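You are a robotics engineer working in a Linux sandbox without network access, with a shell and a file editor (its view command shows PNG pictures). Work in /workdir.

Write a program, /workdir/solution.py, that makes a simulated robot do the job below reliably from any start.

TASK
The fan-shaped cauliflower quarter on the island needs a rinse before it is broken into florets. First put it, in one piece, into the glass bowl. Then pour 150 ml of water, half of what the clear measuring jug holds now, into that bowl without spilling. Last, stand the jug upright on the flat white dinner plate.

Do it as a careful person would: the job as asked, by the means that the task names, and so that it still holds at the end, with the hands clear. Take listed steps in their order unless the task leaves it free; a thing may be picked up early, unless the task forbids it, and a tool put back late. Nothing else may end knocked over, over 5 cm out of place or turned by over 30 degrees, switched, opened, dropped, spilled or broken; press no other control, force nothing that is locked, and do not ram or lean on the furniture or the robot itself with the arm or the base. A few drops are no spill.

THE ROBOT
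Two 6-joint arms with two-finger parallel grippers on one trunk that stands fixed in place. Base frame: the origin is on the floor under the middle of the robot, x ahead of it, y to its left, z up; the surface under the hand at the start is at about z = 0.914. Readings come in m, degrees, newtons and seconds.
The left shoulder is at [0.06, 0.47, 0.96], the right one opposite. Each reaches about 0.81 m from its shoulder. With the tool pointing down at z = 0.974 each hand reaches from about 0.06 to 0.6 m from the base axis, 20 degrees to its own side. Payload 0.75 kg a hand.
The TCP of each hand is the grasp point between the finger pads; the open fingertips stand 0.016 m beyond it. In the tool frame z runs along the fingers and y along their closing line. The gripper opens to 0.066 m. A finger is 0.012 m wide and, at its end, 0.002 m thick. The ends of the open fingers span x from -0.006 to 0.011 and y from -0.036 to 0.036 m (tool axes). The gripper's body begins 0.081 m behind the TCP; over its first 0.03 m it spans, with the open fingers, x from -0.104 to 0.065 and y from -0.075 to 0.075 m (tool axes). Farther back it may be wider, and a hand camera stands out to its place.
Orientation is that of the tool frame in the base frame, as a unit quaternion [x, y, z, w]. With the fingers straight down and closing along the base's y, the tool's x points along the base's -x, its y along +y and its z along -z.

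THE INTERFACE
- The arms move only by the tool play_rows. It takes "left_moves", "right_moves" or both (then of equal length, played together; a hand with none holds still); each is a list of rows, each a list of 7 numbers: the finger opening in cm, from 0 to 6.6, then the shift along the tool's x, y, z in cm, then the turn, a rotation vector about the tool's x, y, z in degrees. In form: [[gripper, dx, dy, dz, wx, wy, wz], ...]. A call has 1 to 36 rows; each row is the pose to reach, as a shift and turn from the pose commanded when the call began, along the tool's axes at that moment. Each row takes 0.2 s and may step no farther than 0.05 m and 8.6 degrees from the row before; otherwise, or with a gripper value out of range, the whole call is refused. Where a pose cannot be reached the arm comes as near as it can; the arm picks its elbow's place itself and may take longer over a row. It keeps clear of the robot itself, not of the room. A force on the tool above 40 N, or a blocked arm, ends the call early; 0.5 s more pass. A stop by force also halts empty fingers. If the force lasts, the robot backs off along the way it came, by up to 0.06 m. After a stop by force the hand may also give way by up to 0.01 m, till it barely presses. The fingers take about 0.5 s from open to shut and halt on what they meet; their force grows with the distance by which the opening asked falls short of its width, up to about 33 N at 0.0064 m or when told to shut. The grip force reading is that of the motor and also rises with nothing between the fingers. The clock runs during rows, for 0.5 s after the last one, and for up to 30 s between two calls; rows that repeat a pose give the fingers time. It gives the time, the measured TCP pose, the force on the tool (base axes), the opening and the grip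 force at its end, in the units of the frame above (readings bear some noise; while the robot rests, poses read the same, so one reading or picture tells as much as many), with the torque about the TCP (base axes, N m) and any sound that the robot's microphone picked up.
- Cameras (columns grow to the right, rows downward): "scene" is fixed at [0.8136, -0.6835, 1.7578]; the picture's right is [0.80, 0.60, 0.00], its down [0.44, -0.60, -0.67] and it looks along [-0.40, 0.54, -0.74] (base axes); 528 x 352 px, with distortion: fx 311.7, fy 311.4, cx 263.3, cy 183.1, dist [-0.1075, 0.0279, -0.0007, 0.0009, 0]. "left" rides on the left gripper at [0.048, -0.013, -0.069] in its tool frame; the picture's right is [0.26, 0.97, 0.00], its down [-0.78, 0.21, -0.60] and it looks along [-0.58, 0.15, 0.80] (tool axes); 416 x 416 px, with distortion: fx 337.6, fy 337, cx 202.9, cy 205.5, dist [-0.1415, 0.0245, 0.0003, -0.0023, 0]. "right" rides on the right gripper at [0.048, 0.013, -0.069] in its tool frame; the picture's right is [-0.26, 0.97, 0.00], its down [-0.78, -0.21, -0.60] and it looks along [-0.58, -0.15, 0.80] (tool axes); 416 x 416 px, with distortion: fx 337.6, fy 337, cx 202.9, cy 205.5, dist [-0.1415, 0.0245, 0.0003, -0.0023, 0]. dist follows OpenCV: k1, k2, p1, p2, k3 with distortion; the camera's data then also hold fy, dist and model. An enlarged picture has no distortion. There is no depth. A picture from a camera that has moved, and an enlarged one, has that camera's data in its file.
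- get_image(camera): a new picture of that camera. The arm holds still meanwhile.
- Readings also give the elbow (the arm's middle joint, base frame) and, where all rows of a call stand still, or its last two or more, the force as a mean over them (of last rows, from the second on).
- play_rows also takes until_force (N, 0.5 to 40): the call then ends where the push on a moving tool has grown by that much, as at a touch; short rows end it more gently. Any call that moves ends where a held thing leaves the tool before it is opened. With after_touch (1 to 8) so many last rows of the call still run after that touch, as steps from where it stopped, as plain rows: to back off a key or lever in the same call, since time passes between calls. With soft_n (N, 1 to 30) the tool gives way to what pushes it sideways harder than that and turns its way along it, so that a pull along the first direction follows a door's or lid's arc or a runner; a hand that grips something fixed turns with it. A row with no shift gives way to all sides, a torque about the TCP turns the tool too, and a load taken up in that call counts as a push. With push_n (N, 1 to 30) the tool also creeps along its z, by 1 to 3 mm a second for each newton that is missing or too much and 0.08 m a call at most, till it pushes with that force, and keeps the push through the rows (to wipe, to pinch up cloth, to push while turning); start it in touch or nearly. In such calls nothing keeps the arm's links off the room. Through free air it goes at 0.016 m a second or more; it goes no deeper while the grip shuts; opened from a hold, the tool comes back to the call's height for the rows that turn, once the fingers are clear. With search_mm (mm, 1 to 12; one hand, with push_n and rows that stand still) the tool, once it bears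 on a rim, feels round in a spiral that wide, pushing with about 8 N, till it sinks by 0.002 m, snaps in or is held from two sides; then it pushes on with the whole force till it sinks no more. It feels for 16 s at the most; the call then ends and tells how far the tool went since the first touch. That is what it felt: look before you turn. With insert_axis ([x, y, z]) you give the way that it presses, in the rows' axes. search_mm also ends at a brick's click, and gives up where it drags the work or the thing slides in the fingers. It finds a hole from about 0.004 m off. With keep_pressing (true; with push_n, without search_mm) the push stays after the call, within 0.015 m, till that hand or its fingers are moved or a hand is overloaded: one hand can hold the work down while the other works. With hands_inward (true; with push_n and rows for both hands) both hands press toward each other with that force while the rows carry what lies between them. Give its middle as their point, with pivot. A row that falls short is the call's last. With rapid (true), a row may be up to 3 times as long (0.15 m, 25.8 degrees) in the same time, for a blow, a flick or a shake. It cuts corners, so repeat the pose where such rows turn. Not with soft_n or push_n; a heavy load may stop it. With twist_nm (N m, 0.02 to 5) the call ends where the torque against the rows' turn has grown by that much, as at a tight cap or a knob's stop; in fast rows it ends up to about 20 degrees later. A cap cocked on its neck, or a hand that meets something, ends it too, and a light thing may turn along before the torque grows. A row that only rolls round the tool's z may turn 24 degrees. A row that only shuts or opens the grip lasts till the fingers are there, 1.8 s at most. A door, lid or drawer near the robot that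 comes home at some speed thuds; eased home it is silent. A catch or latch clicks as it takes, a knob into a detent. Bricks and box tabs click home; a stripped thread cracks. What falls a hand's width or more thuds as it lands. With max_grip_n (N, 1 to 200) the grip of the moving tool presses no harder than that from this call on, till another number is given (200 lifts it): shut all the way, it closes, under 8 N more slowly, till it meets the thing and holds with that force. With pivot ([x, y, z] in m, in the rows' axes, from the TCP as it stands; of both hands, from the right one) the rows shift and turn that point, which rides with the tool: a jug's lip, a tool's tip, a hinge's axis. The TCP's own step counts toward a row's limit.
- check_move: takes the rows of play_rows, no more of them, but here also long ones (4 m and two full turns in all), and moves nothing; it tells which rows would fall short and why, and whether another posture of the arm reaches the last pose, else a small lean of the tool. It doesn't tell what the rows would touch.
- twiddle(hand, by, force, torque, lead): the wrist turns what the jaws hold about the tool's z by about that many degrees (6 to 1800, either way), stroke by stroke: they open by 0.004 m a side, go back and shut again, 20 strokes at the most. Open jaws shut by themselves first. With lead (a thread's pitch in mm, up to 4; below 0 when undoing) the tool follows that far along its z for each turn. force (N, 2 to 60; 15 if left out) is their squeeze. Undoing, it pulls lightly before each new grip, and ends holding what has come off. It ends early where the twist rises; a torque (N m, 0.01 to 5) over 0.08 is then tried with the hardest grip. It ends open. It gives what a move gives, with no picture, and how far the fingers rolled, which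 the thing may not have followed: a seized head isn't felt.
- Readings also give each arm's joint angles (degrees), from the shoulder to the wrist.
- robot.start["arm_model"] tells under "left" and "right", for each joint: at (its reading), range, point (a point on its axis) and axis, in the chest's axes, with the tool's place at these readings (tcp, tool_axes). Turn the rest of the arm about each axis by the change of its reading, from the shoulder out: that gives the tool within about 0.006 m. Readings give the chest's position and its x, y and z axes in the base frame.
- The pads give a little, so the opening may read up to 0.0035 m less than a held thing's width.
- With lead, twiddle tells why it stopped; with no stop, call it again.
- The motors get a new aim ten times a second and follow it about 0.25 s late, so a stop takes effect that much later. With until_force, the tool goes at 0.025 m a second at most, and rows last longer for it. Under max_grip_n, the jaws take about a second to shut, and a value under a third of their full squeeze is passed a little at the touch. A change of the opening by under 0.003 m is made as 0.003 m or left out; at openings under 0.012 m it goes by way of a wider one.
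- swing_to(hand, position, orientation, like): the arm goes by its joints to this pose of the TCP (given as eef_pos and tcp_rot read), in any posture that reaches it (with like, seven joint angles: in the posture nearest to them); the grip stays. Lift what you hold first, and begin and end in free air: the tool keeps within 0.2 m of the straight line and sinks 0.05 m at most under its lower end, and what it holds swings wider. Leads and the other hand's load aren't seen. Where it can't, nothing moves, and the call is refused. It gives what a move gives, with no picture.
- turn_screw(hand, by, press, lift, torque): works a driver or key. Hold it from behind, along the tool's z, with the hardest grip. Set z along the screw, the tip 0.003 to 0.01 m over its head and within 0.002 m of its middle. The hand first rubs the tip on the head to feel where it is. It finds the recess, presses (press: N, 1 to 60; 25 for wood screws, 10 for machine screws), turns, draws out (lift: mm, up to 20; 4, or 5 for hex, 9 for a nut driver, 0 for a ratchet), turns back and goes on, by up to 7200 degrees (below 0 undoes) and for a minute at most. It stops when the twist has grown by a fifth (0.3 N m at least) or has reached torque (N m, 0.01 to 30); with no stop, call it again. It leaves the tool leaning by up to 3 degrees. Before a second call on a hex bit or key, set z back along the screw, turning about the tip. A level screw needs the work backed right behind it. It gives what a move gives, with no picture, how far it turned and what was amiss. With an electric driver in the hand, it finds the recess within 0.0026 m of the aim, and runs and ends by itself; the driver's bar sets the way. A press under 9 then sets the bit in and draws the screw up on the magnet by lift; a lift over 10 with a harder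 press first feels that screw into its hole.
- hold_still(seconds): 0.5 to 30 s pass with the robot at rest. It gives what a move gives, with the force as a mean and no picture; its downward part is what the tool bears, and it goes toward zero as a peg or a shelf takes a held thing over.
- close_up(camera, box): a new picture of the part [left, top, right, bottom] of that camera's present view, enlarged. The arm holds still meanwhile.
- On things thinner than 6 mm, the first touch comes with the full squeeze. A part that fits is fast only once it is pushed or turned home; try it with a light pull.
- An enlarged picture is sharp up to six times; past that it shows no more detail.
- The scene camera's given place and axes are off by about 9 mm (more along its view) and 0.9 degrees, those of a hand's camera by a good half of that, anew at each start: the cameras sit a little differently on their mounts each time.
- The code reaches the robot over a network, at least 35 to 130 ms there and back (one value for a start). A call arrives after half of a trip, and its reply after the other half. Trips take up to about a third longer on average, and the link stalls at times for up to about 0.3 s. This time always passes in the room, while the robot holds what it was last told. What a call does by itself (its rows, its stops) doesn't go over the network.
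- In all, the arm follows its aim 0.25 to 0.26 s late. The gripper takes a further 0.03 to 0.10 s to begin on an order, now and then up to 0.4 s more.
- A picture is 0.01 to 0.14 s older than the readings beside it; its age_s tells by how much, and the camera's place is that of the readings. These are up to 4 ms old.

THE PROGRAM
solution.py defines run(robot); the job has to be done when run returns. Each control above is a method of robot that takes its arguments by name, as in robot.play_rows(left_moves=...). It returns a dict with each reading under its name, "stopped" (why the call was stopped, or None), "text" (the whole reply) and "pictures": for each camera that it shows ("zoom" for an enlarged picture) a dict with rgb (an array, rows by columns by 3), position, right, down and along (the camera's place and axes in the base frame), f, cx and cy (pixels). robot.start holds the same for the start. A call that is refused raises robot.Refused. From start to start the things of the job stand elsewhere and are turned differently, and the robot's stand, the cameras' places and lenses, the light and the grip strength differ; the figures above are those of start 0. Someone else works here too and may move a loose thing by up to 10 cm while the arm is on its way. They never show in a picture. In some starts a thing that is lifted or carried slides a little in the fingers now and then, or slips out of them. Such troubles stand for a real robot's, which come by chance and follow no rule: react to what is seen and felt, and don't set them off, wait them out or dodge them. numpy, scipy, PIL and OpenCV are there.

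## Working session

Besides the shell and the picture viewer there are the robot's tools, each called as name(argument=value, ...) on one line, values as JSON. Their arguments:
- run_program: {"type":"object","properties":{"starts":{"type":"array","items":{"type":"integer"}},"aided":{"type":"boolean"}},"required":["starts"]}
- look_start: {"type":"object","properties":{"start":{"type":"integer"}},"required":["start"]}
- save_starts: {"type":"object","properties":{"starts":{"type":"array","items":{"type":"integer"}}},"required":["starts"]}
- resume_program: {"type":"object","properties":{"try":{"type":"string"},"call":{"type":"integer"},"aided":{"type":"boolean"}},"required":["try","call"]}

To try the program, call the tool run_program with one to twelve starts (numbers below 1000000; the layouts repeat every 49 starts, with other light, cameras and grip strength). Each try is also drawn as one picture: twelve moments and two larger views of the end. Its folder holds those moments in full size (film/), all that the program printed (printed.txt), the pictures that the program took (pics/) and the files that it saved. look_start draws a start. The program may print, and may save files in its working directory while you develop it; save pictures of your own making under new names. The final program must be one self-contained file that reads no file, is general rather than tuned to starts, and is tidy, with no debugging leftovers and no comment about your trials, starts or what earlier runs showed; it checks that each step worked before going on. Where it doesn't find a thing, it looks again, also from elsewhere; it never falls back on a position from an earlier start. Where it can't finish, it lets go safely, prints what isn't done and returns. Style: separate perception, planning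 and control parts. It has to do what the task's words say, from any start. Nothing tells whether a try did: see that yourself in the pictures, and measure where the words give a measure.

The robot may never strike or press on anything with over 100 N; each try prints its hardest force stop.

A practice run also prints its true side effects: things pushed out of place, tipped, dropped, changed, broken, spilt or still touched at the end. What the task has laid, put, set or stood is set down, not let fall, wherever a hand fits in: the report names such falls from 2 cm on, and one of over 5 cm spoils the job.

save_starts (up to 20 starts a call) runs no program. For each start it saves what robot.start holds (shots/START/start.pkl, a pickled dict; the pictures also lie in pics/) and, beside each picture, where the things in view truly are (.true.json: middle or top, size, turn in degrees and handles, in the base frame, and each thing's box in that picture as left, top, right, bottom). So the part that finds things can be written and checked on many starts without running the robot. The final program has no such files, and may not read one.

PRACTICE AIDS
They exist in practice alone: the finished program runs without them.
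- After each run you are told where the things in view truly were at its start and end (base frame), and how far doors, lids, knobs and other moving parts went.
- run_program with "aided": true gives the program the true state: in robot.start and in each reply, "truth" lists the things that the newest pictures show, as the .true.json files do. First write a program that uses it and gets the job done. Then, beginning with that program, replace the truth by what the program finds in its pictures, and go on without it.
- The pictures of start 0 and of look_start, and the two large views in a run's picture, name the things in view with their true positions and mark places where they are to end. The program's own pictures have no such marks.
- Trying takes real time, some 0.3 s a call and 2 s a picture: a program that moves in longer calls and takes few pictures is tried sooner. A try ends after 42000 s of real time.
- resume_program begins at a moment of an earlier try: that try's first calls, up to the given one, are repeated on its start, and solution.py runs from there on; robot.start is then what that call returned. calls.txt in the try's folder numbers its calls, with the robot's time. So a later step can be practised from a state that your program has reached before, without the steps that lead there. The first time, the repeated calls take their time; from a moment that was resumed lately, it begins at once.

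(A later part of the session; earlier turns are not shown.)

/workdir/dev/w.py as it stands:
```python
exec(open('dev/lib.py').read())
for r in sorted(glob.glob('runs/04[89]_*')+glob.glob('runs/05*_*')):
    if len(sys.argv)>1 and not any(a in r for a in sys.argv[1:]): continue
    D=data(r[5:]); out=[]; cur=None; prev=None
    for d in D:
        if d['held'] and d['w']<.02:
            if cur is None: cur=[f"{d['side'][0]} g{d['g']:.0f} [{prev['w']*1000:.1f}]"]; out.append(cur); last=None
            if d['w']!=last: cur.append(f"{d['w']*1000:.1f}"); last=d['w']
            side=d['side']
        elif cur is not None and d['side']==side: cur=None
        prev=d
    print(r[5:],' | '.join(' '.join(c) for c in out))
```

```bash
cd /workdir && cat src/d_shapes.py | sed -n 1,140p; cat dev/lib.py dev/t_routes.py dev/x12.py
```

```text
# ----------------------------------------------------------------------------
# Perception: the shapes of the things
# ----------------------------------------------------------------------------


def finger_outline(_eye):
    """The open fingers as their own camera sees them (tool frame)."""
    corners = np.array([(10.7, 42.9, 0), (8.3, 32.9, 16), (-3, 33.5, 16), (-9.7, 33.5, -25)]) / 1000
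    return [Curve.through(corners * (1, side, 1), np.array([0.003, side * 0.037, 0]), DARK, 0.0012)
            for side in (-1, 1)]


def finger_solids(opening):
    """The corners of the two fingers (tool frame)."""
    corners = np.array([(8.3, 0, 16), (-3, 0, 16), (-9.7, 0, -25), (-14, 0, -50), (10.7, 10, 0), (15, 26, -26),
                        (5, 40, -50)]) / 1000
    return [(corners + Y * opening / 2) * (1, side, 1) for side in (-1, 1)]


class Thing:
    """A kind of thing: its outline, the cone that covers it (SOLID) and the ball that shows all of it (SIZE)."""

    SOLID = SIZE = None

    @classmethod
    def resting(cls, T):
        """The pose on the table that is nearest to T."""
        return standing(T[:3, 3])

    @classmethod
    def middle(cls, T):
        return apply(T, Z * cls.SOLID[2] / 2)

    @classmethod
    def search(cls, place, _level):
        """The poses and the outline with which to look for it in a wide picture."""
        return [standing(place)], cls.outline


class Quarter(Thing):
    """The cauliflower quarter about its centre of mass, lying on its curd.

    Two fan-shaped cut faces and the flat coring cut between them, over a round curd.
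    It also rests propped on its broad end, with the floret at its narrow end raised.
    """

    HEIGHT = 0.038
    PROPPED, PROPPED_HEIGHT = rotation((50.1, 18.2, -0.6)), 0.047
    SOLID = (0.06, 0.065, 0.12)
    SIZE = 0.08
    RIMS = [np.array(rim) / 1000 for rim in (
        [(48, -31, 40), (56, -32, 29), (62, -30, 18), (65, -24, 7), (66, -17, -3), (61, -4, -11),
         (57, 6, -15), (51, 16, -16), (45, 20, -12), (44, 26, -17), (41, 32, -20), (29, 46, -16),
         (20, 53, -11), (12, 57, -3), (7, 56, 6), (0, 65, 8), (-9, 73, 12), (-15, 73, 21), (-23, 69, 36)],
        [(-23, 69, 36), (-30, 68, 29), (-36, 65, 22), (-41, 57, 15), (-45, 47, 9), (-44, 38, 8),
         (-50, 37, 3), (-54, 32, -3), (-57, 21, -9), (-60, 12, -13), (-58, 2, -13), (-55, -3, -11),
         (-57, -10, -14), (-55, -24, -15), (-50, -37, -12), (-43, -48, -7), (-35, -51, 1),
         (-30, -57, 5), (-21, -60, 14), (-13, -59, 22), (-9, -55, 27)],
        [(-9, -55, 27), (0, -53, 29), (10, -47, 32), (20, -45, 34), (29, -41, 36), (41, -39, 38),
         (48, -31, 40)])]
    NORMALS = unit([(0.717, 0.520, 0.464), (-0.714, -0.130, 0.688), (-0.181, -0.093, 0.979)])
    OFFSETS = np.array([0.0370, 0.0323, 0.0335])
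    CURD = np.array([
        (15, -29, -35), (-22, 22, -33), (-20, -19, -38), (6, 31, -33), (-29, -36, -31), (16, -48, 2),
        (-36, 14, -32), (-33, -55, -6), (-37, 56, 5), (22, -50, 14), (-40, 20, -28), (25, 32, -29),
        (-4, 60, -6), (-46, -38, -20), (-7, 5, -38), (-48, -13, -23), (28, 41, -22)]) / 1000
    POINTS = np.vstack([CURD] + RIMS)
    RIM_CURVES = [Curve.through(rim, rim.mean(axis=0), PALE) for rim in RIMS]

    @classmethod
    def propped(cls, T):
        return tilt_of(T) > 25

    @classmethod
    def resting(cls, T):
        return pose(T[:3, :3], (*T[:2, 3], TABLE + (cls.PROPPED_HEIGHT if cls.propped(T) else cls.HEIGHT)))

    @classmethod
    def middle(cls, T):
        return T[:3, 3]

    @classmethod
    def search(cls, place, _level):
        return [T for turn in (np.eye(3), cls.PROPPED)
                for T in spins(cls.resting(pose(turn, place)), range(0, 360, 30))], cls.outline

    @classmethod
    def outline(cls, eye):
        facing = (cls.NORMALS @ eye - cls.OFFSETS) / np.linalg.norm(eye) > 0.1
        curves = list(itertools.compress(cls.RIM_CURVES, facing))
        for fan, rim in zip(facing, cls.RIMS[:2]):
            if fan != facing[2]:
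                curves.append(Curve.through(rim[[0, -1]], np.zeros(3), PALE))
        if facing[0] and facing[2]:
            curves.append(Curve.through(cls.RIMS[0][[0, -1]], np.zeros(3), LINE))
        local = apply(inverse(frame(-eye, np.roll(eye, 1) + X, eye)), cls.POINTS)
        hull = cv2.convexHull((local[:, :2] / local[:, 2:]).astype(np.float32), returnPoints=False).ravel()
        on_seen_rim = np.concatenate([np.zeros(len(cls.CURD), bool)]
                                     + [np.full(len(rim), f) for rim, f in zip(cls.RIMS, facing)])
        for pair in zip(hull, np.roll(hull, 1)):
            ends = cls.POINTS[list(pair)]
            if not on_seen_rim[list(pair)].all() and np.linalg.norm(ends[0] - ends[1]) < 0.08:
                curves.append(Curve.through(ends, np.zeros(3), PALE, 0.005))
        return curves


class Bowl(Thing):
    """The glass bowl about the middle of its foot: a thick rim above a foot ring."""

    RIM, FOOT = Curve.ring(0.0993, 0.091, PALE), Curve.ring(0.0444, 0.0048, PALE, 36)
    INSIDE = ((0.0, 0.04, 0.055, 0.068, 0.081, 0.093), (0.009, 0.009, 0.017, 0.032, 0.058, 0.094))
    SOLID = (0.075, 0.106, 0.1)
    SIZE = 0.11

    @classmethod
    def outline(cls, eye):
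        return cls.RIM.tube(eye, Z, 0.0028, 0.006) + cls.FOOT.tube(eye, Z, 0.0005, 0.0068)


class Plate(Thing):
    FLOOR, FLOOR_RADIUS = 0.008, 0.077
    EDGES = [Curve.ring(0.135, 0.024, PALE, 90), Curve.ring(FLOOR_RADIUS, 0.0064, LINE, 24)]
    SOLID = (0.135, 0.135, 0.026)
    SIZE = 0.14

    @classmethod
    def outline(cls, _eye):
        return cls.EDGES


class Block(Thing):
    """The round chopping block, which only has to be kept clear of."""

    EDGES = [Curve.ring(0.202, 0.079, LINE, 120)]
    SOLID = (0.205, 0.205, 0.082)
    SIZE = 0.21

    @classmethod
    def outline(cls, _eye):
        return cls.EDGES
import glob, json, pickle, sys
for f in sorted(glob.glob('/workdir/src/[a-y]*.py')): exec(compile(open(f).read(),f,'exec'))
np.set_printoptions(suppress=True,linewidth=170,precision=3)
def load(f):
    p=json.load(open(f[:-4]+'.json')); p={k:(np.array(v) if isinstance(v,list) else v) for k,v in p.items()}; p['rgb']=cv2.imread(f)[:,:,::-1].copy(); return p
def shot(s): return pickle.load(open(f'/workdir/shots/{s}/start.pkl','rb'))
def truth(s): 
    T=json.load(open(f'/workdir/shots/{s%49}/pics/000_scene.true.json'))['things']
    return {k:t for t in T for k in('quarter','bowl','jug','plate') if k in t['name'] and 'white' not in t['name']}
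def draw(view,shape,T,im=None,col=(0,0,255),k=1):
    if im is None: im=cv2.resize(view.rgb[:,:,::-1],None,fx=k,fy=k,interpolation=cv2.INTER_CUBIC)
    for c in outline_of(shape,view,T):
        for p in c.seen(view,T)[0]:
            u,v=np.round((p+.5)*k-.5).astype(int)
            if 0<=u<im.shape[1] and 0<=v<im.shape[0]: im[v:v+2,u:u+2]=col
    return im
def sheet(ims,cols,out='view/a.png',k=1):
    H=max(i.shape[0] for i in ims); W=max(i.shape[1] for i in ims); t=[]
    for i in ims:
        c=np.zeros((H,W,3),np.uint8); c[:i.shape[0],:i.shape[1]]=i; t.append(c)
    while len(t)%cols: t.append(t[0]*0)
    im=np.vstack([np.hstack(t[i:i+cols]) for i in range(0,len(t),cols)])
    cv2.imwrite(out,cv2.resize(im,None,fx=k,fy=k,interpolation=cv2.INTER_AREA))
def label(im,s): cv2.putText(im,str(s),(3,14),0,.5,(0,255,0),1); return im
def vload(f, hide=True):
    d=pickle.load(open(f,'rb')); rgb=cv2.imdecode(d['png'],1)
    v=View(dict(right=d['pose'][:3,0],down=d['pose'][:3,1],along=d['pose'][:3,2],position=d['pose'][:3,3],f=d['focal'][0],fy=d['focal'][1],cx=d['centre'][0],cy=d['centre'][1],dist=d['lens'],rgb=rgb),d['doubt'])
    if hide: v.hidden=np.unpackbits(d['hidden'])[:v.hidden.size].reshape(v.hidden.shape).astype(bool)
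    v.truth=d['truth']; v.extra=d.get('extra'); return v
def data(run):
    f=open(f'/workdir/runs/{run}/data.pkl','rb'); D=[]
    while 1:
        try: D.append(pickle.load(f))
        except EOFError: return D
def jac(arm,q):
    Ts=arm.tool_poses(np.vstack([q,q+np.eye(6)*.01]))
    return np.array([np.r_[(T-Ts[0])[:3,3],np.radians(rotvec(T@inverse(Ts[0])))] for T in Ts[1:]]).T/np.radians(.01)
exec(open('dev/lib.py').read())
import time
st=shot(0); arms=[Arm(h,st) for h in('left','right')]; grips=list(Grip.every(arms)); rng=np.random.default_rng(int(sys.argv[1]))
for s in range(49):
    t=truth(s); q=t['quarter']['centre']; j=t['jug']
    W={Bowl:standing(t['bowl']['centre']),Plate:standing(t['plate']['centre']),Block:standing((q[0]+.291,q[1]-.53)),Jug:standing(np.array(j['centre'])-.012*heading(j['yaw']),j['yaw'])}
    tab=np.float32([(q[0]-.235,q[1]+.12),(q[0]-.235,-1),(1.2,-1),(1.2,q[1]+.12)])
    if sys.argv[1]!='0':
        for _ in range(99):
            k=[Bowl,Plate,Jug][rng.integers(3)]; V=dict(W); V[k]=turned(shifted(W[k],heading(rng.uniform(0,360))*rng.uniform(.05,.1)),Z*rng.uniform(-30,30),W[k][:3,3])
            if clearance(placed_balls([V[Jug]],Jug.BALLS),without(V,Jug))>.01 and V[k][0,3]>q[0]-.235+.06 and level_distance(V[Plate][:3,3],V[Block][:3,3])>.34: W=V; break
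    t0=time.time(); R=JugRoutes(grips,[g.price for g in grips],W,tab,W[Jug],np.array(shot(s)['pictures']['scene']['position'])); C=R.chain(True)
    o=[f"{c.grip.arm.side[0]}{'' if c.grip.carries else 'rim'}{'' if c.side is None else 'P'}{yaw_of(c.path[-1]):.0f}{'^' if c.path[1][2,3]>TABLE+.1 else ''}" +(f"({c.grip.arm.solve([J@c.grip.tool for J in c.path+([] if c.side is None else pouring(c.grip.arm,W[Bowl],c.side,R.TILTS))])[2].min()*1000:.0f})" if c.grip.carries else '') for c in C] if C else ['NONE']
    if sys.argv[1]=='0' or not C or time.time()-t0>4: print(s,f'{R.before[0]:.1f}',*o,f'{time.time()-t0:.0f}s',end=' | ',flush=True)
OFFS=[0.0,0.0035,0.0065]
_td=Feeling.too_deep
def _exp(robot):
    sp=Workspace(robot); sp.survey(); _S['space']=sp
    for off in OFFS:
        Feeling.too_deep=classmethod(lambda c,w,off=off:_td(w)-off)
        job=JugJob(sp)
        for _ in range(6):
            try:
                job.last_rest=sp.locate(Jug); job.take(job.plan())
                if job.grip.carries: break
                job.turn(job.plan_onward())
            except Setback as e: print('sb',str(e)[:30]); job.recover()
        else: return
        h,J=job.hand,job.last_rest; out=[f'off {off} {h.side[0]} g{h.reading("grip_force"):.0f} w{h.width*1000:.1f}']; r0=[None]
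        sp.cameras.view(h.side); G=job.held
        def note(tag=''):
            t=tr('jug'); E=h.pose@inverse(G); b=np.array(t[0])+.0845*heading(t[1]); r=(apply(inverse(E),b)-(.0965,0,.072))*1000*(1,np.sign(G[1,2]),1)
            if r0[0] is None: r0[0]=r
            d=r-r0[0]; out.append(f"{tag}{h.width*1000:.1f} t{t[2]:.0f} y{wrap(t[1]-yaw_of(E))*np.sign(G[1,2]):.0f} out{d[1]:.0f} z{d[2]:.0f}")
        try:
            note(); job.lift(); note('up '); sp.cameras.view(h.side)
            def at(a): return shifted(turned(J,-J[:3,1]*a,apply(J,(0,0,.06))),Z*(.065+a*.0005))@job.held
            for c in range(4):
                h.follow([at(a) for a in np.arange(4,53,4)]); sp.link.call('hold_still',seconds=3)
                h.follow([at(a) for a in np.arange(48,-1,-4)],rest=2); h.trim(1); note()
            sp.cameras.view(h.side); job.set_down(J)
        except Setback as e: note('LOST' if h.width<.003 else str(e)[:30]); job.recover()
        print(' | '.join(out))
        if tr('jug')[2]>20: return
def run(robot):
    _S['truth'] = robot.start.get('truth')
    try: _exp(robot)
    except Exception: L(_tb.format_exc()); print(_tb.format_exc()[-300:])
```

```bash
cd /workdir && for d in runs/050_*; do echo $d; cat $d/printed.txt | cut -c1-260; done; python3 dev/w.py 048 | cut -c1-220
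```

```text
runs/050_start82
71 row 17 (left hand): the held thing left the tool;
off 0.0 l g24 w10.1 | 10.1 t0 y2 out0 z0 | up 10.9 t8 y5 out2 z-30 | 10.1 t5 y4 out2 z-25 | 9.8 t6 y3 out5 z-31 | LOST0.0 t2 y-58 out-61 z-89
129 row 11 (right hand): the held thing left the tool
off 0.0035 r g23 w9.8 | 9.8 t0 y1 out0 z0 | LOST0.0 t0 y31 out57 z-95
off 0.0065 r g23 w9.8 | 9.8 t1 y-1 out0 z0 | up 9.8 t4 y1 out2 z-4 | 9.8 t3 y2 out2 z-3 | 9.8 t3 y2 out2 z-3 | 9.8 t3 y2 out2 z-3 | 9.0 t3 y2 out-1 z-6
runs/050_start87
off 0.0 l g22 w9.7 | 9.7 t0 y1 out0 z0 | up 10.5 t4 y7 out1 z-2 | 10.3 t4 y6 out2 z-2 | 10.3 t4 y5 out2 z-3 | 10.5 t5 y4 out1 z-4 | 10.5 t5 y4 out2 z-4
off 0.0035 l g22 w10.0 | 10.0 t0 y1 out0 z0 | up 11.0 t4 y4 out-0 z-5 | 11.0 t5 y4 out-1 z-7 | 11.0 t4 y3 out-0 z-7 | 11.0 t5 y3 out-0 z-8 | 11.0 t5 y4 out-0 z-8
off 0.0065 l g23 w10.0 | 10.0 t0 y1 out0 z0 | up 10.5 t5 y5 out-0 z-8 | 10.5 t5 y4 out-1 z-7 | 10.5 t5 y5 out-1 z-8 | 10.5 t5 y5 out-0 z-7 | 10.5 t5 y5 out-1 z-7
runs/050_start88
off 0.0 l g24 w9.7 | 9.7 t0 y1 out0 z0 | up 9.9 t2 y4 out1 z-0 | 9.9 t2 y4 out0 z-2 | 9.9 t2 y4 out-0 z-1 | 9.9 t2 y4 out-0 z-1 | 9.9 t3 y5 out1 z-1
off 0.0035 l g24 w9.9 | 9.9 t0 y2 out0 z0 | up 10.3 t4 y3 out-0 z-7 | 10.3 t4 y3 out-1 z-6 | 10.3 t4 y3 out0 z-7 | 10.3 t4 y3 out-1 z-7 | 10.3 t4 y3 out-0 z-8
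off 0.0065 l g24 w9.9 | 9.9 t0 y1 out0 z0 | up 10.3 t4 y1 out-1 z-7 | 10.3 t4 y1 out-0 z-8 | 10.3 t4 y1 out-1 z-7 | 10.3 t4 y1 out-1 z-8 | 10.3 t4 y1 out-0 z-8
runs/050_start89
off 0.0 r g20 w10.2 | 10.2 t0 y1 out0 z0 | up 11.2 t7 y8 out0 z-8 | 11.2 t7 y8 out1 z-9 | 11.2 t8 y8 out2 z-10 | 11.4 t8 y7 out1 z-10 | 11.2 t9 y7 out2 z-11
off 0.0035 l g20 w10.1 | 10.1 t0 y1 out0 z0 | up 10.6 t6 y6 out2 z-7 | 10.2 t5 y6 out3 z-5 | 10.2 t5 y4 out1 z-6 | 10.2 t5 y5 out2 z-6 | 10.2 t5 y5 out2 z-6
off 0.0065 r g20 w10.1 | 10.1 t0 y1 out0 z0 | up 10.4 t6 y5 out3 z-8 | 10.2 t6 y5 out2 z-8 | 10.2 t6 y5 out2 z-7 | 10.2 t5 y5 out2 z-6 | 10.2 t5 y4 out1 z-7
048_start61 r g26 [10.0] 9.8 10.0 9.6 | r g26 [9.6] 9.8 10.0 9.6 | r g26 [9.6] 9.6 9.8 10.0 9.8 9.6
048_start62 l g24 [9.9] 9.9 10.1 9.9 9.7 | r g25 [9.9] 9.7
048_start64 r g27 [10.1] 11.2 9.4 | l g27 [9.7] 9.7 10.1 9.7 9.4 8.6 8.3 | r g27 [9.7] 9.4 9.7 9.4
048_start65 r g33 [9.5] 9.5 | l g33 [9.9] 9.5 9.9 9.5 | r g34 [9.9] 9.5
048_start66 r g33 [10.0] 9.6 | l g33 [10.0] 9.6 | r g33 [9.6] 9.6 | l g33 [10.0] 9.6 | r g34 [9.6] 9.6
048_start67 r g26 [9.8] 9.9 9.8 | l g26 [10.1] 9.9 9.7 9.5 9.4 | r g26 [9.8] 9.7
048_start68 l g24 [9.8] 10.4 10.6 9.9 9.8 9.6 9.8 9.6 9.4 9.6 9.8 | r g24 [9.9] 9.6 9.8
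048_start70 r g21 [9.9] 10.1 10.8 | l g21 [10.1] 10.3 10.6 10.1 9.9 10.1 9.9 9.7 9.9 | r g21 [9.9] 9.7 9.4 9.7
048_start71 r g26 [10.0] 9.7 | l g26 [10.0] 9.7 10.0 9.7 9.5 9.7 9.5 9.7 | r g26 [9.7] 9.7
048_start75 l g33 [9.9] 9.6 9.7 9.6 9.5 | r g33 [9.6] 9.5
048_start76 r g34 [9.6] 9.6 | l g33 [9.9] 9.6 9.9 9.6 9.4 9.6 9.4 9.6 | r g33 [9.6] 9.6 0.0
048_start77 r g24 [9.7] 9.7 10.0 10.3 9.7 | r g24 [10.5] 10.0 | r g24 [10.0] 10.0 | r g24 [10.0] 10.0 10.3 11.1 9.7 | r g24 [10.5] 10.5 9.7 | r g24 [9.7] 10.0 11.1 9.7 10.0 9.7 9.5 9.7 10.0 9.7
```

```bash
cd /workdir && sed -n 140,230p src/d_shapes.py; sed -n 1,192p src/f_arm.py
```

```text
        return cls.EDGES


class Jug(Thing):
    """The measuring jug about the middle of its base, with x towards the handle."""

    FOOT, TOP, HEIGHT = 0.0517, 0.060, 0.1434
    LIP = np.array([-0.0723, 0, HEIGHT])
    HANDLE = 0.0965
    FLOOR, BORE, FLARE = 0.0024, 0.049, 0.042
    SOLID = (0.053, 0.065, 0.145)
    SIZE = 0.1
    RIM = Curve.ring(TOP + 0.0123 * np.exp(-((np.arange(72) * 5 - 180) / 16) ** 2), HEIGHT, LINE)
    BAR = Curve.through([(TOP, 0, 0.1286)]
                        + [(0.0794 + 0.018 * np.sin(a), 0, 0.1104 + 0.018 * np.cos(a))
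                           for a in np.radians(np.arange(0, 91, 15))]
                        + [(0.0946, 0, 0.031)], np.zeros(3), LINE, 0.004)
    BAR_SECTION = (0.0094, 0.005)
    BALLS = np.array([(*(heading(a) * r + Z * z), 0.01) for a in range(0, 360, 30)
                      for r, z in ((0.042, 0.01), (0.044, 0.04), (0.046, 0.07), (0.05, 0.134))]
                     + [(0.095, 0, 0.04, 0.01), (0.095, 0, 0.08, 0.01), (-0.062, 0, 0.134, 0.01)])

    @classmethod
    def resting(cls, T):
        return standing(T[:3, 3], yaw_of(T))

    @classmethod
    def search(cls, place, level):
        rim = Curve.ring(cls.TOP, cls.HEIGHT, LINE, 48)
        return [standing(place)], lambda eye: [rim] + cls.walls(eye) + cls.water(eye, level)

    @classmethod
    def bottom(cls, eye):
        """The near edges of the base and of the floor inside; the far ones are bent by the water."""
        rings = Curve.ring(cls.FOOT, 0.001, LINE), Curve.ring(cls.BORE, cls.FLOOR, LINE)
        return [ring.part(ring.outward @ unit(eye * (1, 1, 0)) > least) for ring, least in zip(rings, (0, 0.35))]

    @classmethod
    def walls(cls, eye):
        slope = (cls.TOP - cls.FOOT) / cls.HEIGHT
        aside = np.degrees(np.arccos(np.clip((cls.FOOT + slope * eye[2]) / np.hypot(*eye[:2]), -1, 1)))
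        return cls.bottom(eye) + [Curve.through([heading(bearing(eye) + s * aside) * (cls.FOOT + slope * z) + Z * z
                                                 for z in (0, 0.115)], Z * 0.05, LINE, 0.005) for s in (-1, 1)]

    @classmethod
    def outline(cls, eye):
        return [cls.RIM] + cls.walls(eye) + cls.BAR.tube(eye, Y, *cls.BAR_SECTION)

    @classmethod
    def water(cls, eye, level):
        """The darker band that the water's side shows: its upper edge and its near lower edge."""
        top = Curve.ring(cls.BORE + cls.FLARE * (level - cls.FLOOR), level, DARK)
        near = top.outward @ unit(eye * (1, 1, 0))
        return [top.part(np.abs(near) > 0.35, Z), Curve.ring(cls.BORE, cls.FLOOR, DARK).part(near > 0.35, -Z)]

    @classmethod
    def shore(cls, level, middle=0.0):
        """The outline of the line, with its middle this high, where water of this depth meets the near and far wall."""
        ring = Curve.ring(cls.BORE + cls.FLARE * (level - cls.FLOOR), middle, LINE)
        return lambda eye: [ring.part(np.abs(ring.outward @ unit(eye * (1, 1, 0))) > 0.35)]

    @classmethod
    def far_floor(cls, eye):
        """The floor's far edge, which shows through the water's surface."""
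        ring = Curve.ring(cls.BORE - 0.0012, cls.FLOOR, LINE, 120)
        return [ring.part(ring.outward @ unit(eye * (1, 1, 0)) < -0.6)]

    @classmethod
    def with_shore(cls, level):
        shore = cls.shore(level, level)
        return lambda eye: cls.outline(eye) + shore(eye)

    @classmethod
    def filled(cls, level):
        return lambda eye: cls.outline(eye) + cls.water(eye, level)

    @classmethod
    def volume(cls, level):
        """The millilitres in the upright jug at this height of the water's surface."""
        depth = level - cls.FLOOR
        return float(np.pi * (cls.BORE + cls.FLARE * depth / 2) ** 2 * depth * 1e6)

    @classmethod
    def level(cls, volume):
        levels = np.linspace(cls.FLOOR, cls.HEIGHT, 50)
        return float(np.interp(volume, [cls.volume(h) for h in levels], levels))


# ----------------------------------------------------------------------------
# Planning: reach and clearance
# ----------------------------------------------------------------------------


class Arm:
    """Closed-form kinematics of one arm, and the room that it takes up."""

    UPPER, FOREARM, HAND = np.hypot(0.3, 0.06), 0.3, 0.2
    CRANK = np.arctan2(0.06, 0.3)
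    # With less reach to spare than this, a loaded arm may read its own friction as a great force.
    EASY_SPARE = 0.12
    # Balls (x, y, z, radius) that cover the gripper, in the tool frame.
    BALLS = np.array([(0, 0.025, 0, 0.012), (0, -0.025, 0, 0.012), (0, 0.032, -0.035, 0.018),
                      (0, -0.032, -0.035, 0.018), (0, 0.042, -0.07, 0.025), (0, -0.042, -0.07, 0.025),
                      (0, 0.045, -0.098, 0.032), (0, -0.045, -0.098, 0.032), (0.043, 0, -0.085, 0.022),
                      (-0.075, 0, -0.1, 0.032), (0, 0, -0.115, 0.042), (0, 0, -0.16, 0.04),
                      (0, 0, -0.2, 0.04)])

    def __init__(self, side, start):
        model = start["arm_model"][side]
        self.side = side
        self.shoulder = np.add(start["chest position"], model["point"][1])
        self.signs = np.array([-1, 1, 1, -1, 1, -1] if side == "left" else [1] * 6)
        self.low, self.high = np.delete(np.array(model["range"], float), 2, axis=0).T

    def solve(self, poses):
        """For each pose: the joint angles (wrist bent forward), the elbow and the reach to spare."""
        poses = np.asarray(poses)
        wrist = poses[:, :3, 3] - self.HAND * poses[:, :3, 2] - self.shoulder
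        span = np.linalg.norm(wrist, axis=1)
        spare = self.UPPER + self.FOREARM - span
        span = np.clip(span, 0.05, self.UPPER + self.FOREARM - 1e-5)
        swivel = np.arctan2(wrist[:, 1], wrist[:, 0])
        lean = (np.arctan2(np.hypot(wrist[:, 0], wrist[:, 1]), wrist[:, 2])
                - np.arccos((self.UPPER ** 2 + span ** 2 - self.FOREARM ** 2) / (2 * self.UPPER * span)))
        bend = np.arccos((span ** 2 - self.UPPER ** 2 - self.FOREARM ** 2) / (2 * self.UPPER * self.FOREARM))
        forearm = Rotation.from_euler("ZY", np.column_stack([swivel, lean + bend])).as_matrix()
        M = forearm.transpose(0, 2, 1) @ poses[:, :3, :3]
        joints = np.column_stack([swivel, lean - self.CRANK, bend + self.CRANK,
                                  np.arctan2(M[:, 1, 2], M[:, 0, 2]), np.arccos(np.clip(M[:, 2, 2], -1, 1)),
                                  np.arctan2(M[:, 2, 1], -M[:, 2, 0])])
        elbow = self.shoulder + self.UPPER * (np.sin(lean)[:, None] * heading(np.degrees(swivel))
                                              + np.cos(lean)[:, None] * Z)
        return np.degrees(joints) * self.signs, elbow, spare

    def tool_poses(self, joints):
        swivel, lean, bend, *wrist = np.radians(np.asarray(joints) * self.signs).T
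        upper, forearm = (Rotation.from_euler("ZY", np.column_stack([swivel, a]))
                          for a in (lean + self.CRANK, lean + bend))
        turns = (forearm * Rotation.from_euler("ZYZ", np.column_stack(wrist))).as_matrix()
        places = (self.shoulder + upper.apply(Z * self.UPPER) + forearm.apply(Z * self.FOREARM)
                  + turns[:, :, 2] * self.HAND)
        return [pose(R, p) for R, p in zip(turns, places)]

    def postures(self, poses):
        """The two ways in which the wrist can follow the poses, as joint angles."""
        joints = self.solve(poses)[0]
        for way in (joints, joints * (1, 1, 1, 1, -1, 1) + (0, 0, 0, 180, 0, 180)):
            way = way.copy()
            way[0] = wrap(way[0])
            yield np.unwrap(way, period=360, axis=0)

    def way(self, poses, now):
        """The joint angles along the poses for an arm that begins near the angles now."""
        return min(self.postures(poses), key=lambda way: np.abs(way[0] - now).sum())

    def play(self, way):
        """The degrees by which the joints stay clear of their stops."""
        return np.minimum(way - self.low, self.high - way).min()

    def strain(self, poses, now=None, loaded=False):
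        """How awkward a path is (inf if it cannot be followed), and the posture to begin it in."""
        spare = self.solve(poses)[2].min()
        cost = penalty(spare, 0.008, 0.06)
        if loaded:
            cost = 3 * penalty(spare, 0.012, self.EASY_SPARE) + 12 * penalty(spare, 0.012, 0.07)
        ways = list(self.postures(poses)) if now is None else [self.way(poses, now)]
        costs = [penalty(self.play(way), 5, 30) + 0.3 * penalty(np.abs(way[:, 4]).min(), 5 if loaded else -1, 15)
                 + 0.1 * np.abs(way[:, 3]).max() / 180 for way in ways]
        return cost + min(costs), ways[int(np.argmin(costs))][0]

    def balls(self, poses):
        """Balls that cover the gripper and the forearm at each pose."""
        poses = np.asarray(poses)
        hand = placed_balls(poses, self.BALLS)
        wrist, elbow = hand[:, -1:], np.insert(self.solve(poses)[1], 3, 0.04, axis=1)[:, None]
        return np.concatenate([hand, wrist + (elbow - wrist) * np.linspace(0.2, 1, 5)[:, None]], axis=1)


def penalty(room, least, ample):
    """0 with ample room, rising to 1 with the least room, inf below that."""
    return np.inf if room < least else max(0.0, (ample - room) / (ample - least)) ** 2


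def placed_balls(poses, balls):
    poses = np.asarray(poses)
    centres = balls[:, :3] @ poses[:, :3, :3].transpose(0, 2, 1) + poses[:, None, :3, 3]
    return np.concatenate([centres, np.broadcast_to(balls[:, 3:], centres.shape[:2] + (1,))], axis=2)


def clearance(balls, things):
    """The least gap between the balls and the things ({kind: pose}), each taken as a cone on the table."""
    if not things:
        return np.inf
    x, y, z, radius = np.reshape(balls, (-1, 4)).T[:, :, None]
    cx, cy, foot, top, height = np.array([(*T[:2, 3], *kind.SOLID) for kind, T in things.items()]).T
    beside = np.hypot(x - cx, y - cy) - foot - (top - foot) * np.clip((z - TABLE) / height, 0, 1)
    above = z - TABLE - height
    outside = np.hypot(np.maximum(beside, 0), np.maximum(above, 0))
    return float(np.min(outside + np.minimum(np.maximum(beside, above), 0) - radius))


def separation(balls, others):
    a, b = np.reshape(balls, (-1, 1, 4)), np.reshape(others, (1, -1, 4))
    return float(np.min(np.linalg.norm(a[..., :3] - b[..., :3], axis=2) - a[..., 3] - b[..., 3]))


def within(outline, T):
    """How far the pose lies inside the table's outline."""
    return cv2.pointPolygonTest(outline, tuple(T[:2, 3]), True)


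def without(things, kind):
    return {k: T for k, T in things.items() if k is not kind}


def tool_cost(arm, poses, things, now=None, loaded=False):
    """The cost of taking the tool along the poses (inf if it cannot be done), and the posture to begin in."""
    cost, posture = arm.strain(poses, now, loaded)
    if np.isfinite(cost):
        cost += penalty(clearance(arm.balls(poses), things), 0.012, 0.045)
    return cost, posture


def free_route(arm, start, now, goal, posture, things, other_arm):
    """Legs through free air to a goal in a given posture: (pose, None) goes straight, (pose, joints) swings."""
    def room(poses):
        balls = arm.balls(poses)
        return min(clearance(balls, things), separation(balls, other_arm) - 0.02,
                   np.min(balls[..., 2] - balls[..., 3]) - TABLE)

    def straight(A, B, joints):
        """The joints at the end of a straight move; None if it is blocked or comes nearer to things than its ends."""
        path = through([A, B], 0.02, 5)
        way, spare = arm.way(path, joints), arm.solve(path)[2]
        followed = (spare.min() > min(0.002, spare[0] - 0.001) and arm.play(way) > min(0, arm.play(way[0]) - 1)
                    and np.abs(np.diff(way, axis=0)).max() < 30)
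        return way[-1] if followed and room(path) > min(0.035, room([A]) - 0.005, room([B]) - 0.005) else None

    def exits(T, joints):
        """Short moves from a pose, upwards, towards the shoulder or back along the fingers: (length, pose, joints)."""
        inwards = unit((arm.shoulder - T[:3, 3]) * (1, 1, 0))
        ways = (Z + 0.4 * inwards, 0.5 * Z + inwards, 0.3 * Z - T[:3, 2])
        for length, way in itertools.product(np.arange(0.04, 0.25, 0.04), ways):
            U = shifted(T, length * way)
            if (end := straight(T, U, joints)) is not None:
                yield length, U, end
        yield 0.0, T, joints

    end = straight(start, goal, now) if gap(start, goal)[0] < 0.15 else None
    if end is not None and np.abs(end - posture).max() < 30:
        return [(goal, None)]
    pairs = sorted(itertools.product(exits(start, now), exits(goal, posture)), key=lambda p: p[0][0] + p[1][0])
    for margin, ((up, A, first), (down, B, last)) in itertools.product((0.045, 0.025), pairs):
        if room(arm.tool_poses(np.linspace(first, last, 30))) > margin:
            return [(A, None)] * bool(up) + [(B, last)] + [(goal, None)] * bool(down)
    return None


def viewpoints(arm, camera, point, distance, things, other_arm, like=None, beside=0.0):
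    """Tool poses, with postures, from which the hand's camera has a clear view of the point; best first.

    The camera is aimed this far beside the point, and postures near the one to be like are favoured.
    """
    options, outward = [], bearing(point - arm.shoulder)
    favoured, weight = (outward, 0.0013) if like is None else (bearing(arm.tool_poses([like])[0][:3, 2]), 0.01)
    for aside, pitch, far in itertools.product(range(-120, 121, 15), (55, 65, 75, 85), (0.8, 1.0, 1.25, 1.6)):
        T = aimed(outward + aside, pitch, np.zeros(3))
        eye = T @ camera @ pose(rotation(X * 7))
        place = point + beside - distance * far * eye[:3, 2]
        T = shifted(T, place - eye[:3, 3])
        cost, posture = arm.strain([T], like)
        if np.isfinite(cost):
            balls, sight = arm.balls([T]), np.insert(np.linspace(place, point, 12)[:-1], 3, 0, axis=1)
            cost += (penalty(clearance(balls, things), 0.035, 0.07) + penalty(separation(balls, other_arm), 0.07, 0.14)
                     + 2 * penalty(separation(sight, other_arm), -0.05, 0.07) + max(0.5 * (far - 1), 2 * (1 - far))
                     + 0.02 * abs(pitch - 75) + weight * abs(wrap(outward + aside - favoured)))
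            options.append((cost, T, posture))
    return [option[1:] for option in sorted(options, key=lambda option: option[0]) if np.isfinite(option[0])]
```

```bash
cd /workdir && for d in runs/048_* runs/049_*; do echo -n "$(basename $d | sed s/_start/:/) "; grep -E "left [0-9]+ goal|REL|lift ok|set_down ok" $d/log.txt | awk '/lift ok/{match($0,/t=[0-9]+/); printf "[%s ", substr($0,RSTART+2,RLENGTH-2)} /set_down ok/{match($0,/t=[0-9]+/); printf "%s] ", substr($0,RSTART+2,RLENGTH-2)} /REL/{match($0,/slid -?[0-9]+/); s=substr($0,RSTART+5,RLENGTH-5); match($0,/chg \[[^]]*\]/); split(substr($0,RSTART+5,RLENGTH-6),c,", "); printf "(s%s g%s)", s, c[2]} /left [0-9]+ goal/{printf "%s>%s ", $3, $7}'; echo; tail -n1 $d/printed.txt | cut -c1-100; done
```

```text
048:61 [238 [334 [440 (s1 g0.7)262>65.3 (s-7 g0.0)204>67.8 (s-7 g-0.1)176>69.2 (s-9 g-0.2)158>69.9 (s-8 g0.0)(s-10 g-0.3)721] 
ml t303 t304 t299 t297 t294 t297 t293 t291 t290 t291 262 204 176 158 146 t140 goal 144
048:62 [192 (s-6 g-2.4)303>64.6 (s-4 g2.4)252>68.5 (s-6 g2.0)179>69.6 (s-4 g3.2)[406 (s4 g0.6)434] 
ml t303 t305 t305 t307 303 252 179 157 t143 goal 155
048:64 [174 200] [243 (s-0 g-0.4)317>64.5 (s1 g0.6)224>67.3 (s1 g0.7)181>68.3 (s6 g0.5)171>69.1 (s37 g-3.6)[447 (s2 g-0.7)472] 
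ml t305 t308 t306 t304 317 224 181 171 168 t124 t122 t122 goal 156
048:65 [182 212] [255 (s-0 g1.0)309>65.1 (s4 g0.1)220>68.0 (s2 g0.2)183>69.4 (s1 g0.3)409] [444 (s2 g0.6)474] 
ml t298 t297 t300 t301 t298 t297 309 220 183 153 t152 goal 148
048:66 [154 183] [222 [289 316] [350 (s-7 g-2.3)315>65.6 (s-10 g1.2)203>68.2 (s-13 g0.8)168>69.4 (s-13 g0.9)152>70.0 (s-13 g1.2)515] [550 (s25 g-0.7)581] 
ml t294 t292 t288 t287 t290 t290 t285 t284 315 203 168 152 144 t148 goal 140
048:67 [172 200] [284 (s-12 g-1.7)307>65.1 (s-15 g1.0)231>68.4 (s-15 g0.7)176>69.7 (s-15 g0.7)160>70.3 (s-16 g0.8)446] [481 (s-9 g3.0)509] 
ml t300 t301 t298 t297 t297 t298 307 231 176 160 142 t139 goal 148
048:68 [214 (s-9 g-4.1)301>64.8 (s-9 g1.3)257>69.0 (s-15 g1.9)211>71.4 (s-17 g3.0)179>72.6 (s-21 g3.8)407] [445 (s-3 g0.1)478] 
ml t304 t307 t302 t298 301 257 211 179 151 t160 goal 152
048:70 [175 203] [282 (s-12 g-4.9)307>65.3 (s-16 g1.5)262>70.0 (s-12 g3.2)193>72.1 (s-11 g3.7)166>73.0 (s-11 g3.6)154>73.6 (s-13 g3.5)507] [547 (s9 g-1.7)576] 
ml t296 t294 t289 t288 t293 t294 307 262 193 166 154 140 t146 goal 144
048:71 [158 182] [223 (s-12 g-1.8)303>64.9 (s-14 g1.2)253>68.9 (s-16 g1.6)173>69.9 (s-15 g1.9)166>70.6 (s-15 g1.8)[448 (s-2 g-0.2)475] 
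ml t297 t296 t301 t304 303 253 173 166 142 t151 goal 151
048:75 [182 (s-3 g0.1)315>64.9 (s-6 g-0.2)223>67.8 (s-6 g-0.1)176>68.9 (s-8 g0.0)344] [388 (s0 g2.0)419] 
ml t301 t301 t301 t301 315 223 176 153 t153 goal 151
048:76 [247 270] [308 (s4 g-1.7)287>64.7 (s5 g0.6)191>66.3 (s4 g1.0)173>67.2 (s7 g0.9)446] [479 
ml t303 t303 t303 t303 t303 t302 287 191 173 159 goal 153
048:77 [164 192] [229 250] [289 309] [344 [422 441] [483 (s-14 g-2.2)312>64.3 (s-18 g2.9)297>69.8 (s-18 g0.9)194>71.2 (s-7 g-0.3)(s2 g1.8)756] 
ml t307 t310 t312 t313 t310 t309 t310 t308 t308 t308 t311 t313 312 297 194 166 t170 goal 160
049:78 [210 (s27 g-4.5)
ml t296 t293 t301 t302 t302 t302 301 goal 151
049:79 [204 227] [313 (s2 g-6.2)301>64.7 (s3 g2.6)285>70.3 (s6 g5.4)203>72.4 (s17 g5.5)171>73.1 (s16 g4.5)486] [522 (s4 g1.4)551] 
ml t305 t308 t311 t311 t310 t309 301 285 203 171 154 t167 goal 159
049:80 [156 191] [282 (s-1 g1.3)312>64.8 (s3 g0.8)235>68.4 (s4 g0.8)178>69.4 (s9 g-0.0)420] [458 (s1 g-0.4)485] 
ml t307 t307 t307 t306 t307 t307 312 235 178 159 t154 goal 157
049:82 [190 (s-5 g-5.9)308>65.7 (s-4 g1.6)282>71.9 (s-0 g-0.2)169>73.1 
ml t294 t292 t293 t293 308 282 169 goal 143
049:83 [186 214] [288 (s-2 g1.3)298>64.8 (s1 g-0.4)214>67.4 (s2 g-0.2)386] [420 (s0 g1.0)449] 
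ml t303 t306 t307 t308 t307 t307 t309 t310 298 214 160 t154 goal 157
049:84 [141 167] [245 (s32 g0.0)[364 (s-4 g0.2)302>65.3 (s2 g0.5)227>68.9 (s7 g0.5)169>69.9 (s18 g-1.1)504] [543 (s15 g0.5)568] 
ml t301 t301 t298 t298 t298 t299 308 t300 t298 t299 t299 302 227 169 141 t145 goal 149
049:85 [139 (s17 g-0.9)307>65.0 (s15 g1.1)207>67.4 (s15 g1.6)180>68.7 (s16 g1.8)166>69.3 (s16 g2.1)285] [318 (s28 g2.4)346] 
ml t304 t304 307 207 180 166 155 t153 goal 154
049:86 [206 232] [276 (s-10 g-7.0)312>65.1 (s-13 g4.3)302>71.7 (s-14 g6.1)234>75.4 (s-16 g6.5)172>76.4 (s-15 g5.0)173>77.4 (s1 g0.4)180>78.7 (s-7 g6.0)493] [535 (s18 g-4.9)566] 
ml t300 t301 t303 t303 312 302 234 172 173 180 127 t79 goal 153
049:87 [282 (s-0 g-3.1)297>65.3 (s2 g2.0)249>69.9 (s1 g3.1)180>71.4 (s2 g3.2)423] [463 (s0 g-0.5)495] 
ml t296 t295 t298 t300 t303 t304 297 249 180 152 t148 goal 148
049:88 [185 (s-5 g-0.1)300>64.7 (s-6 g0.2)235>68.2 (s-6 g1.3)174>69.0 (s-5 g0.5)310] [349 (s0 g2.5)377] 
ml t307 t308 t308 t308 300 235 174 156 t157 goal 158
049:89 [132 151] [185 (s6 g-0.9)309>65.0 (s-4 g0.1)246>69.2 (s-7 g1.1)182>70.6 (s-8 g1.0)315] [347 (s1 g-1.4)373] 
ml t305 t303 t299 t297 309 246 182 156 t140 goal 153
049:91 [227 257] [295 (s-7 g1.0)301>65.0 (s-10 g0.8)236>68.7 (s-10 g0.8)180>69.9 (s-1 g1.1)434] [475 (s4 g0.7)507] 
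ml t307 t306 t304 t305 t303 t302 301 236 180 154 t154 goal 154
```

```bash
cd /workdir && grep -E "fit .* (Jug|filled|)|plan|SETBACK|width" runs/049_start78/log.txt | grep -v -E "Bowl|Plate|Quarter|Block" | sed 's/, /,/g; s/  */ /g' | cut -c1-150 | head -50; cat dev/s.py dev/s3.py
```

```text
[8] fit 008s Jug 0.60 [0.27,-0.156,0.935] yaw 103 tilt 1.1 d [-10,19,21] [-1.2,-0.0,102.8]
[71] fit 071s Jug 0.62 [0.271,-0.141,0.934] yaw 170 tilt 1.0 d [0,-1,20] [-1.0,-0.3,67.1]
[72] fit 072s Jug 0.62 [0.271,-0.141,0.934] yaw 170 tilt 1.1 d [0,0,20] [-0.8,-0.7,0.3]
[73] fit 073s Jug 0.63 [0.271,-0.141,0.934] yaw 171 tilt 1.1 d [0,-1,20] [-0.8,-0.7,0.7]
[73] plan left handle 165 [0.202,0.169,0.966] yaw 165 tilt 0.0 h 0.07
[76] fit 076l Jug 0.48 [0.269,-0.144,0.919] yaw 170 tilt 1.3 d [-2,-4,5] [-1.1,-0.6,-0.2]
[77] fit 077s Jug 0.24 [0.275,-0.157,0.917] yaw -172 tilt 0.1 d [4,-16,3] [0.0,-0.1,18.4]
[77] plan left handle 165 [0.202,0.169,0.966] yaw 165 tilt 0.0 h 0.07
[80] fit 080l Jug 0.43 [0.292,-0.143,0.918] yaw 171 tilt 3.8 d [24,0,1] [-2.6,-0.3,1.7]
[86] width 0.0 at [193,-127,979] None
[86] take SETBACK the fingers missed the handle
[86] step SETBACK the fingers missed the handle
[96] fit 096s Jug 0.57 [0.276,-0.184,0.931] yaw 175 tilt 0.9 d [9,-43,17] [-0.5,-0.7,5.5]
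[97] fit 097s Jug 0.56 [0.275,-0.183,0.932] yaw -162 tilt 0.9 d [-1,1,18] [-0.7,-0.4,23.1]
[98] fit 098s Jug 0.56 [0.275,-0.183,0.931] yaw -160 tilt 0.8 d [0,0,17] [-0.6,-0.4,24.7]
[98] plan right handle 165 [0.194,0.141,0.966] yaw 165 tilt 0.0 h 0.07
[101] fit 101r Jug 0.54 [0.282,-0.178,0.91] yaw 179 tilt 1.9 d [6,5,-4] [-1.8,-0.6,3.9]
[102] fit 102s Jug 0.55 [0.276,-0.184,0.931] yaw -161 tilt 0.8 d [0,0,17] [-0.6,-0.5,23.7]
[102] plan right handle None [0.312,-0.123,0.914] yaw 180 tilt 0.0 h 0.07
[106] fit 106r Jug 0.44 [0.276,-0.171,0.917] yaw 178 tilt 2.1 d [-13,3,4] [0.9,-1.3,-1.0]
[110] width 0.0 at [183,-165,987] None
[110] take SETBACK the fingers missed the handle
[110] step SETBACK the fingers missed the handle
[120] fit 120s Jug 0.61 [0.287,-0.176,0.935] yaw 109 tilt 0.7 d [-1,3,21] [-0.2,-0.8,-66.3]
[121] fit 121s Jug 0.61 [0.287,-0.177,0.933] yaw 109 tilt 0.7 d [0,-1,19] [-0.6,-0.5,0.1]
[122] fit 122s Jug 0.61 [0.287,-0.177,0.933] yaw 109 tilt 0.7 d [0,-1,19] [-0.5,-0.5,0.1]
[122] plan right handle 165 [0.207,0.146,0.966] yaw 165 tilt 0.0 h 0.07
[125] fit 125r Jug 0.61 [0.288,-0.179,0.918] yaw 108 tilt 1.8 d [2,-3,4] [-1.8,-0.2,-0.9]
[126] fit 126s Jug 0.60 [0.287,-0.177,0.933] yaw 109 tilt 0.8 d [0,-1,19] [-0.5,-0.5,0.1]
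[126] plan right handle None [0.313,-0.117,0.914] yaw 180 tilt 0.0 h 0.07
[130] fit 130r Jug 0.62 [0.281,-0.175,0.926] yaw 111 tilt 1.7 d [-6,-2,7] [0.3,-0.6,2.6]
[135] width 0.0097 at [249,-84,992] None
[138] width 0.0086 at [256,-82,993] None
[142] width 0.0097 at [243,-87,994] None
[147] plan right handle 165 [0.196,0.146,0.966] yaw 165 tilt 0.0 h 0.07
[159] step SETBACK the jug has slid in the fingers and needs a new hold
[169] fit 169s Jug 0.28 [0.23,-0.17,1.004] yaw 135 tilt 1.5 d [-47,35,25] [-0.9,1.2,26.4]
[171] fit 171s Jug 0.29 [0.601,-0.521,0.925] yaw 100 tilt 1.6 d [1,-11,11] [-1.3,1.0,-9.2]
[172] fit 172s Jug 0.25 [0.289,-0.36,0.915] yaw -179 tilt 1.1 d [-31,-35,1] [-0.7,-0.9,72.4]
[173] fit 173s Jug 0.23 [0.372,-0.319,0.927] yaw 107 tilt 1.5 d [-18,1,13] [-1.2,0.8,-2.1]
[176] fit 176s Jug 0.28 [0.23,-0.168,1.007] yaw 136 tilt 1.8 d [-47,38,28] [-0.8,1.6,26.7]
[178] fit 178s Jug 0.29 [0.6,-0.518,0.928] yaw 100 tilt 1.6 d [0,-8,14] [-1.3,0.9,-8.9]
[179] fit 179s Jug 0.23 [0.368,-0.311,0.935] yaw 6 tilt 0.7 d [-22,9,21] [0.3,0.8,-102.9]
[180] fit 180s Jug 0.24 [0.287,-0.355,0.919] yaw 167 tilt 1.0 d [-33,-30,5] [-0.9,-0.6,57.9]
[181] fit 181r Jug 0.25 [0.274,-0.222,1.003] yaw 101 tilt 1.5 d [-3,-16,24] [-1.4,0.6,-7.6]
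[183] fit 183r Jug 0.35 [0.834,0.293,0.922] yaw 81 tilt 3.0 d [34,28,8] [-1.3,-2.7,-28.3]
[184] fit 184r Jug 0.30 [0.883,0.304,0.891] yaw -40 tilt 1.0 d [98,69,-23] [1.3,-0.1,-149.2]
[185] fit 185r Jug 0.36 [0.835,0.293,0.921] yaw 82 tilt 2.2 d [35,-7,7] [-0.8,-2.0,-27.0]
[189] fit 189s Jug 0.29 [0.239,-0.233,0.954] yaw -138 tilt 1.4 d [-38,-27,-25] [1.6,-0.6,113.0]
[191] fit 191s Jug 0.28 [0.601,-0.522,0.924] yaw 99 tilt 1.8 d [1,-12,10] [-1.3,1.2,-9.5]
exec(open('dev/lib.py').read())
r=sys.argv[1]; ims=[]
for t in sys.argv[2:]:
    v=vload(f'runs/{r}/v{t}.pkl'); ims.append(label(v.rgb[:,:,::-1].copy(),t)); ims.append(cv2.imread(f'runs/{r}/o{t}.jpg'))
sheet(ims,4,k=0.85)
exec(open('dev/lib.py').read())
ims=[]
for a in sys.argv[1:]:
    r,t=a.split(':'); v=vload(f'runs/{r}/v{t}.pkl'); f=pickle.load(open(sorted(glob.glob(f'runs/{r}/f{t}_*.pkl'))[-1],'rb'))
    T=f[2][1]
    if f[0]=='held': v.pose=f[3]
    k=4; c=v.project(apply(T,(.096,0,.085))); x0,y0=np.maximum((c-(70,80)).astype(int),0)
    raw=cv2.resize(v.rgb[:,:,::-1],None,fx=k,fy=k,interpolation=cv2.INTER_CUBIC); raw=(255*(raw/255)**.6).astype(np.uint8)
    ims.append(label(raw[y0*k:(y0+160)*k,x0*k:(x0+140)*k].copy(),a))
sheet(ims,4,k=0.8)
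```

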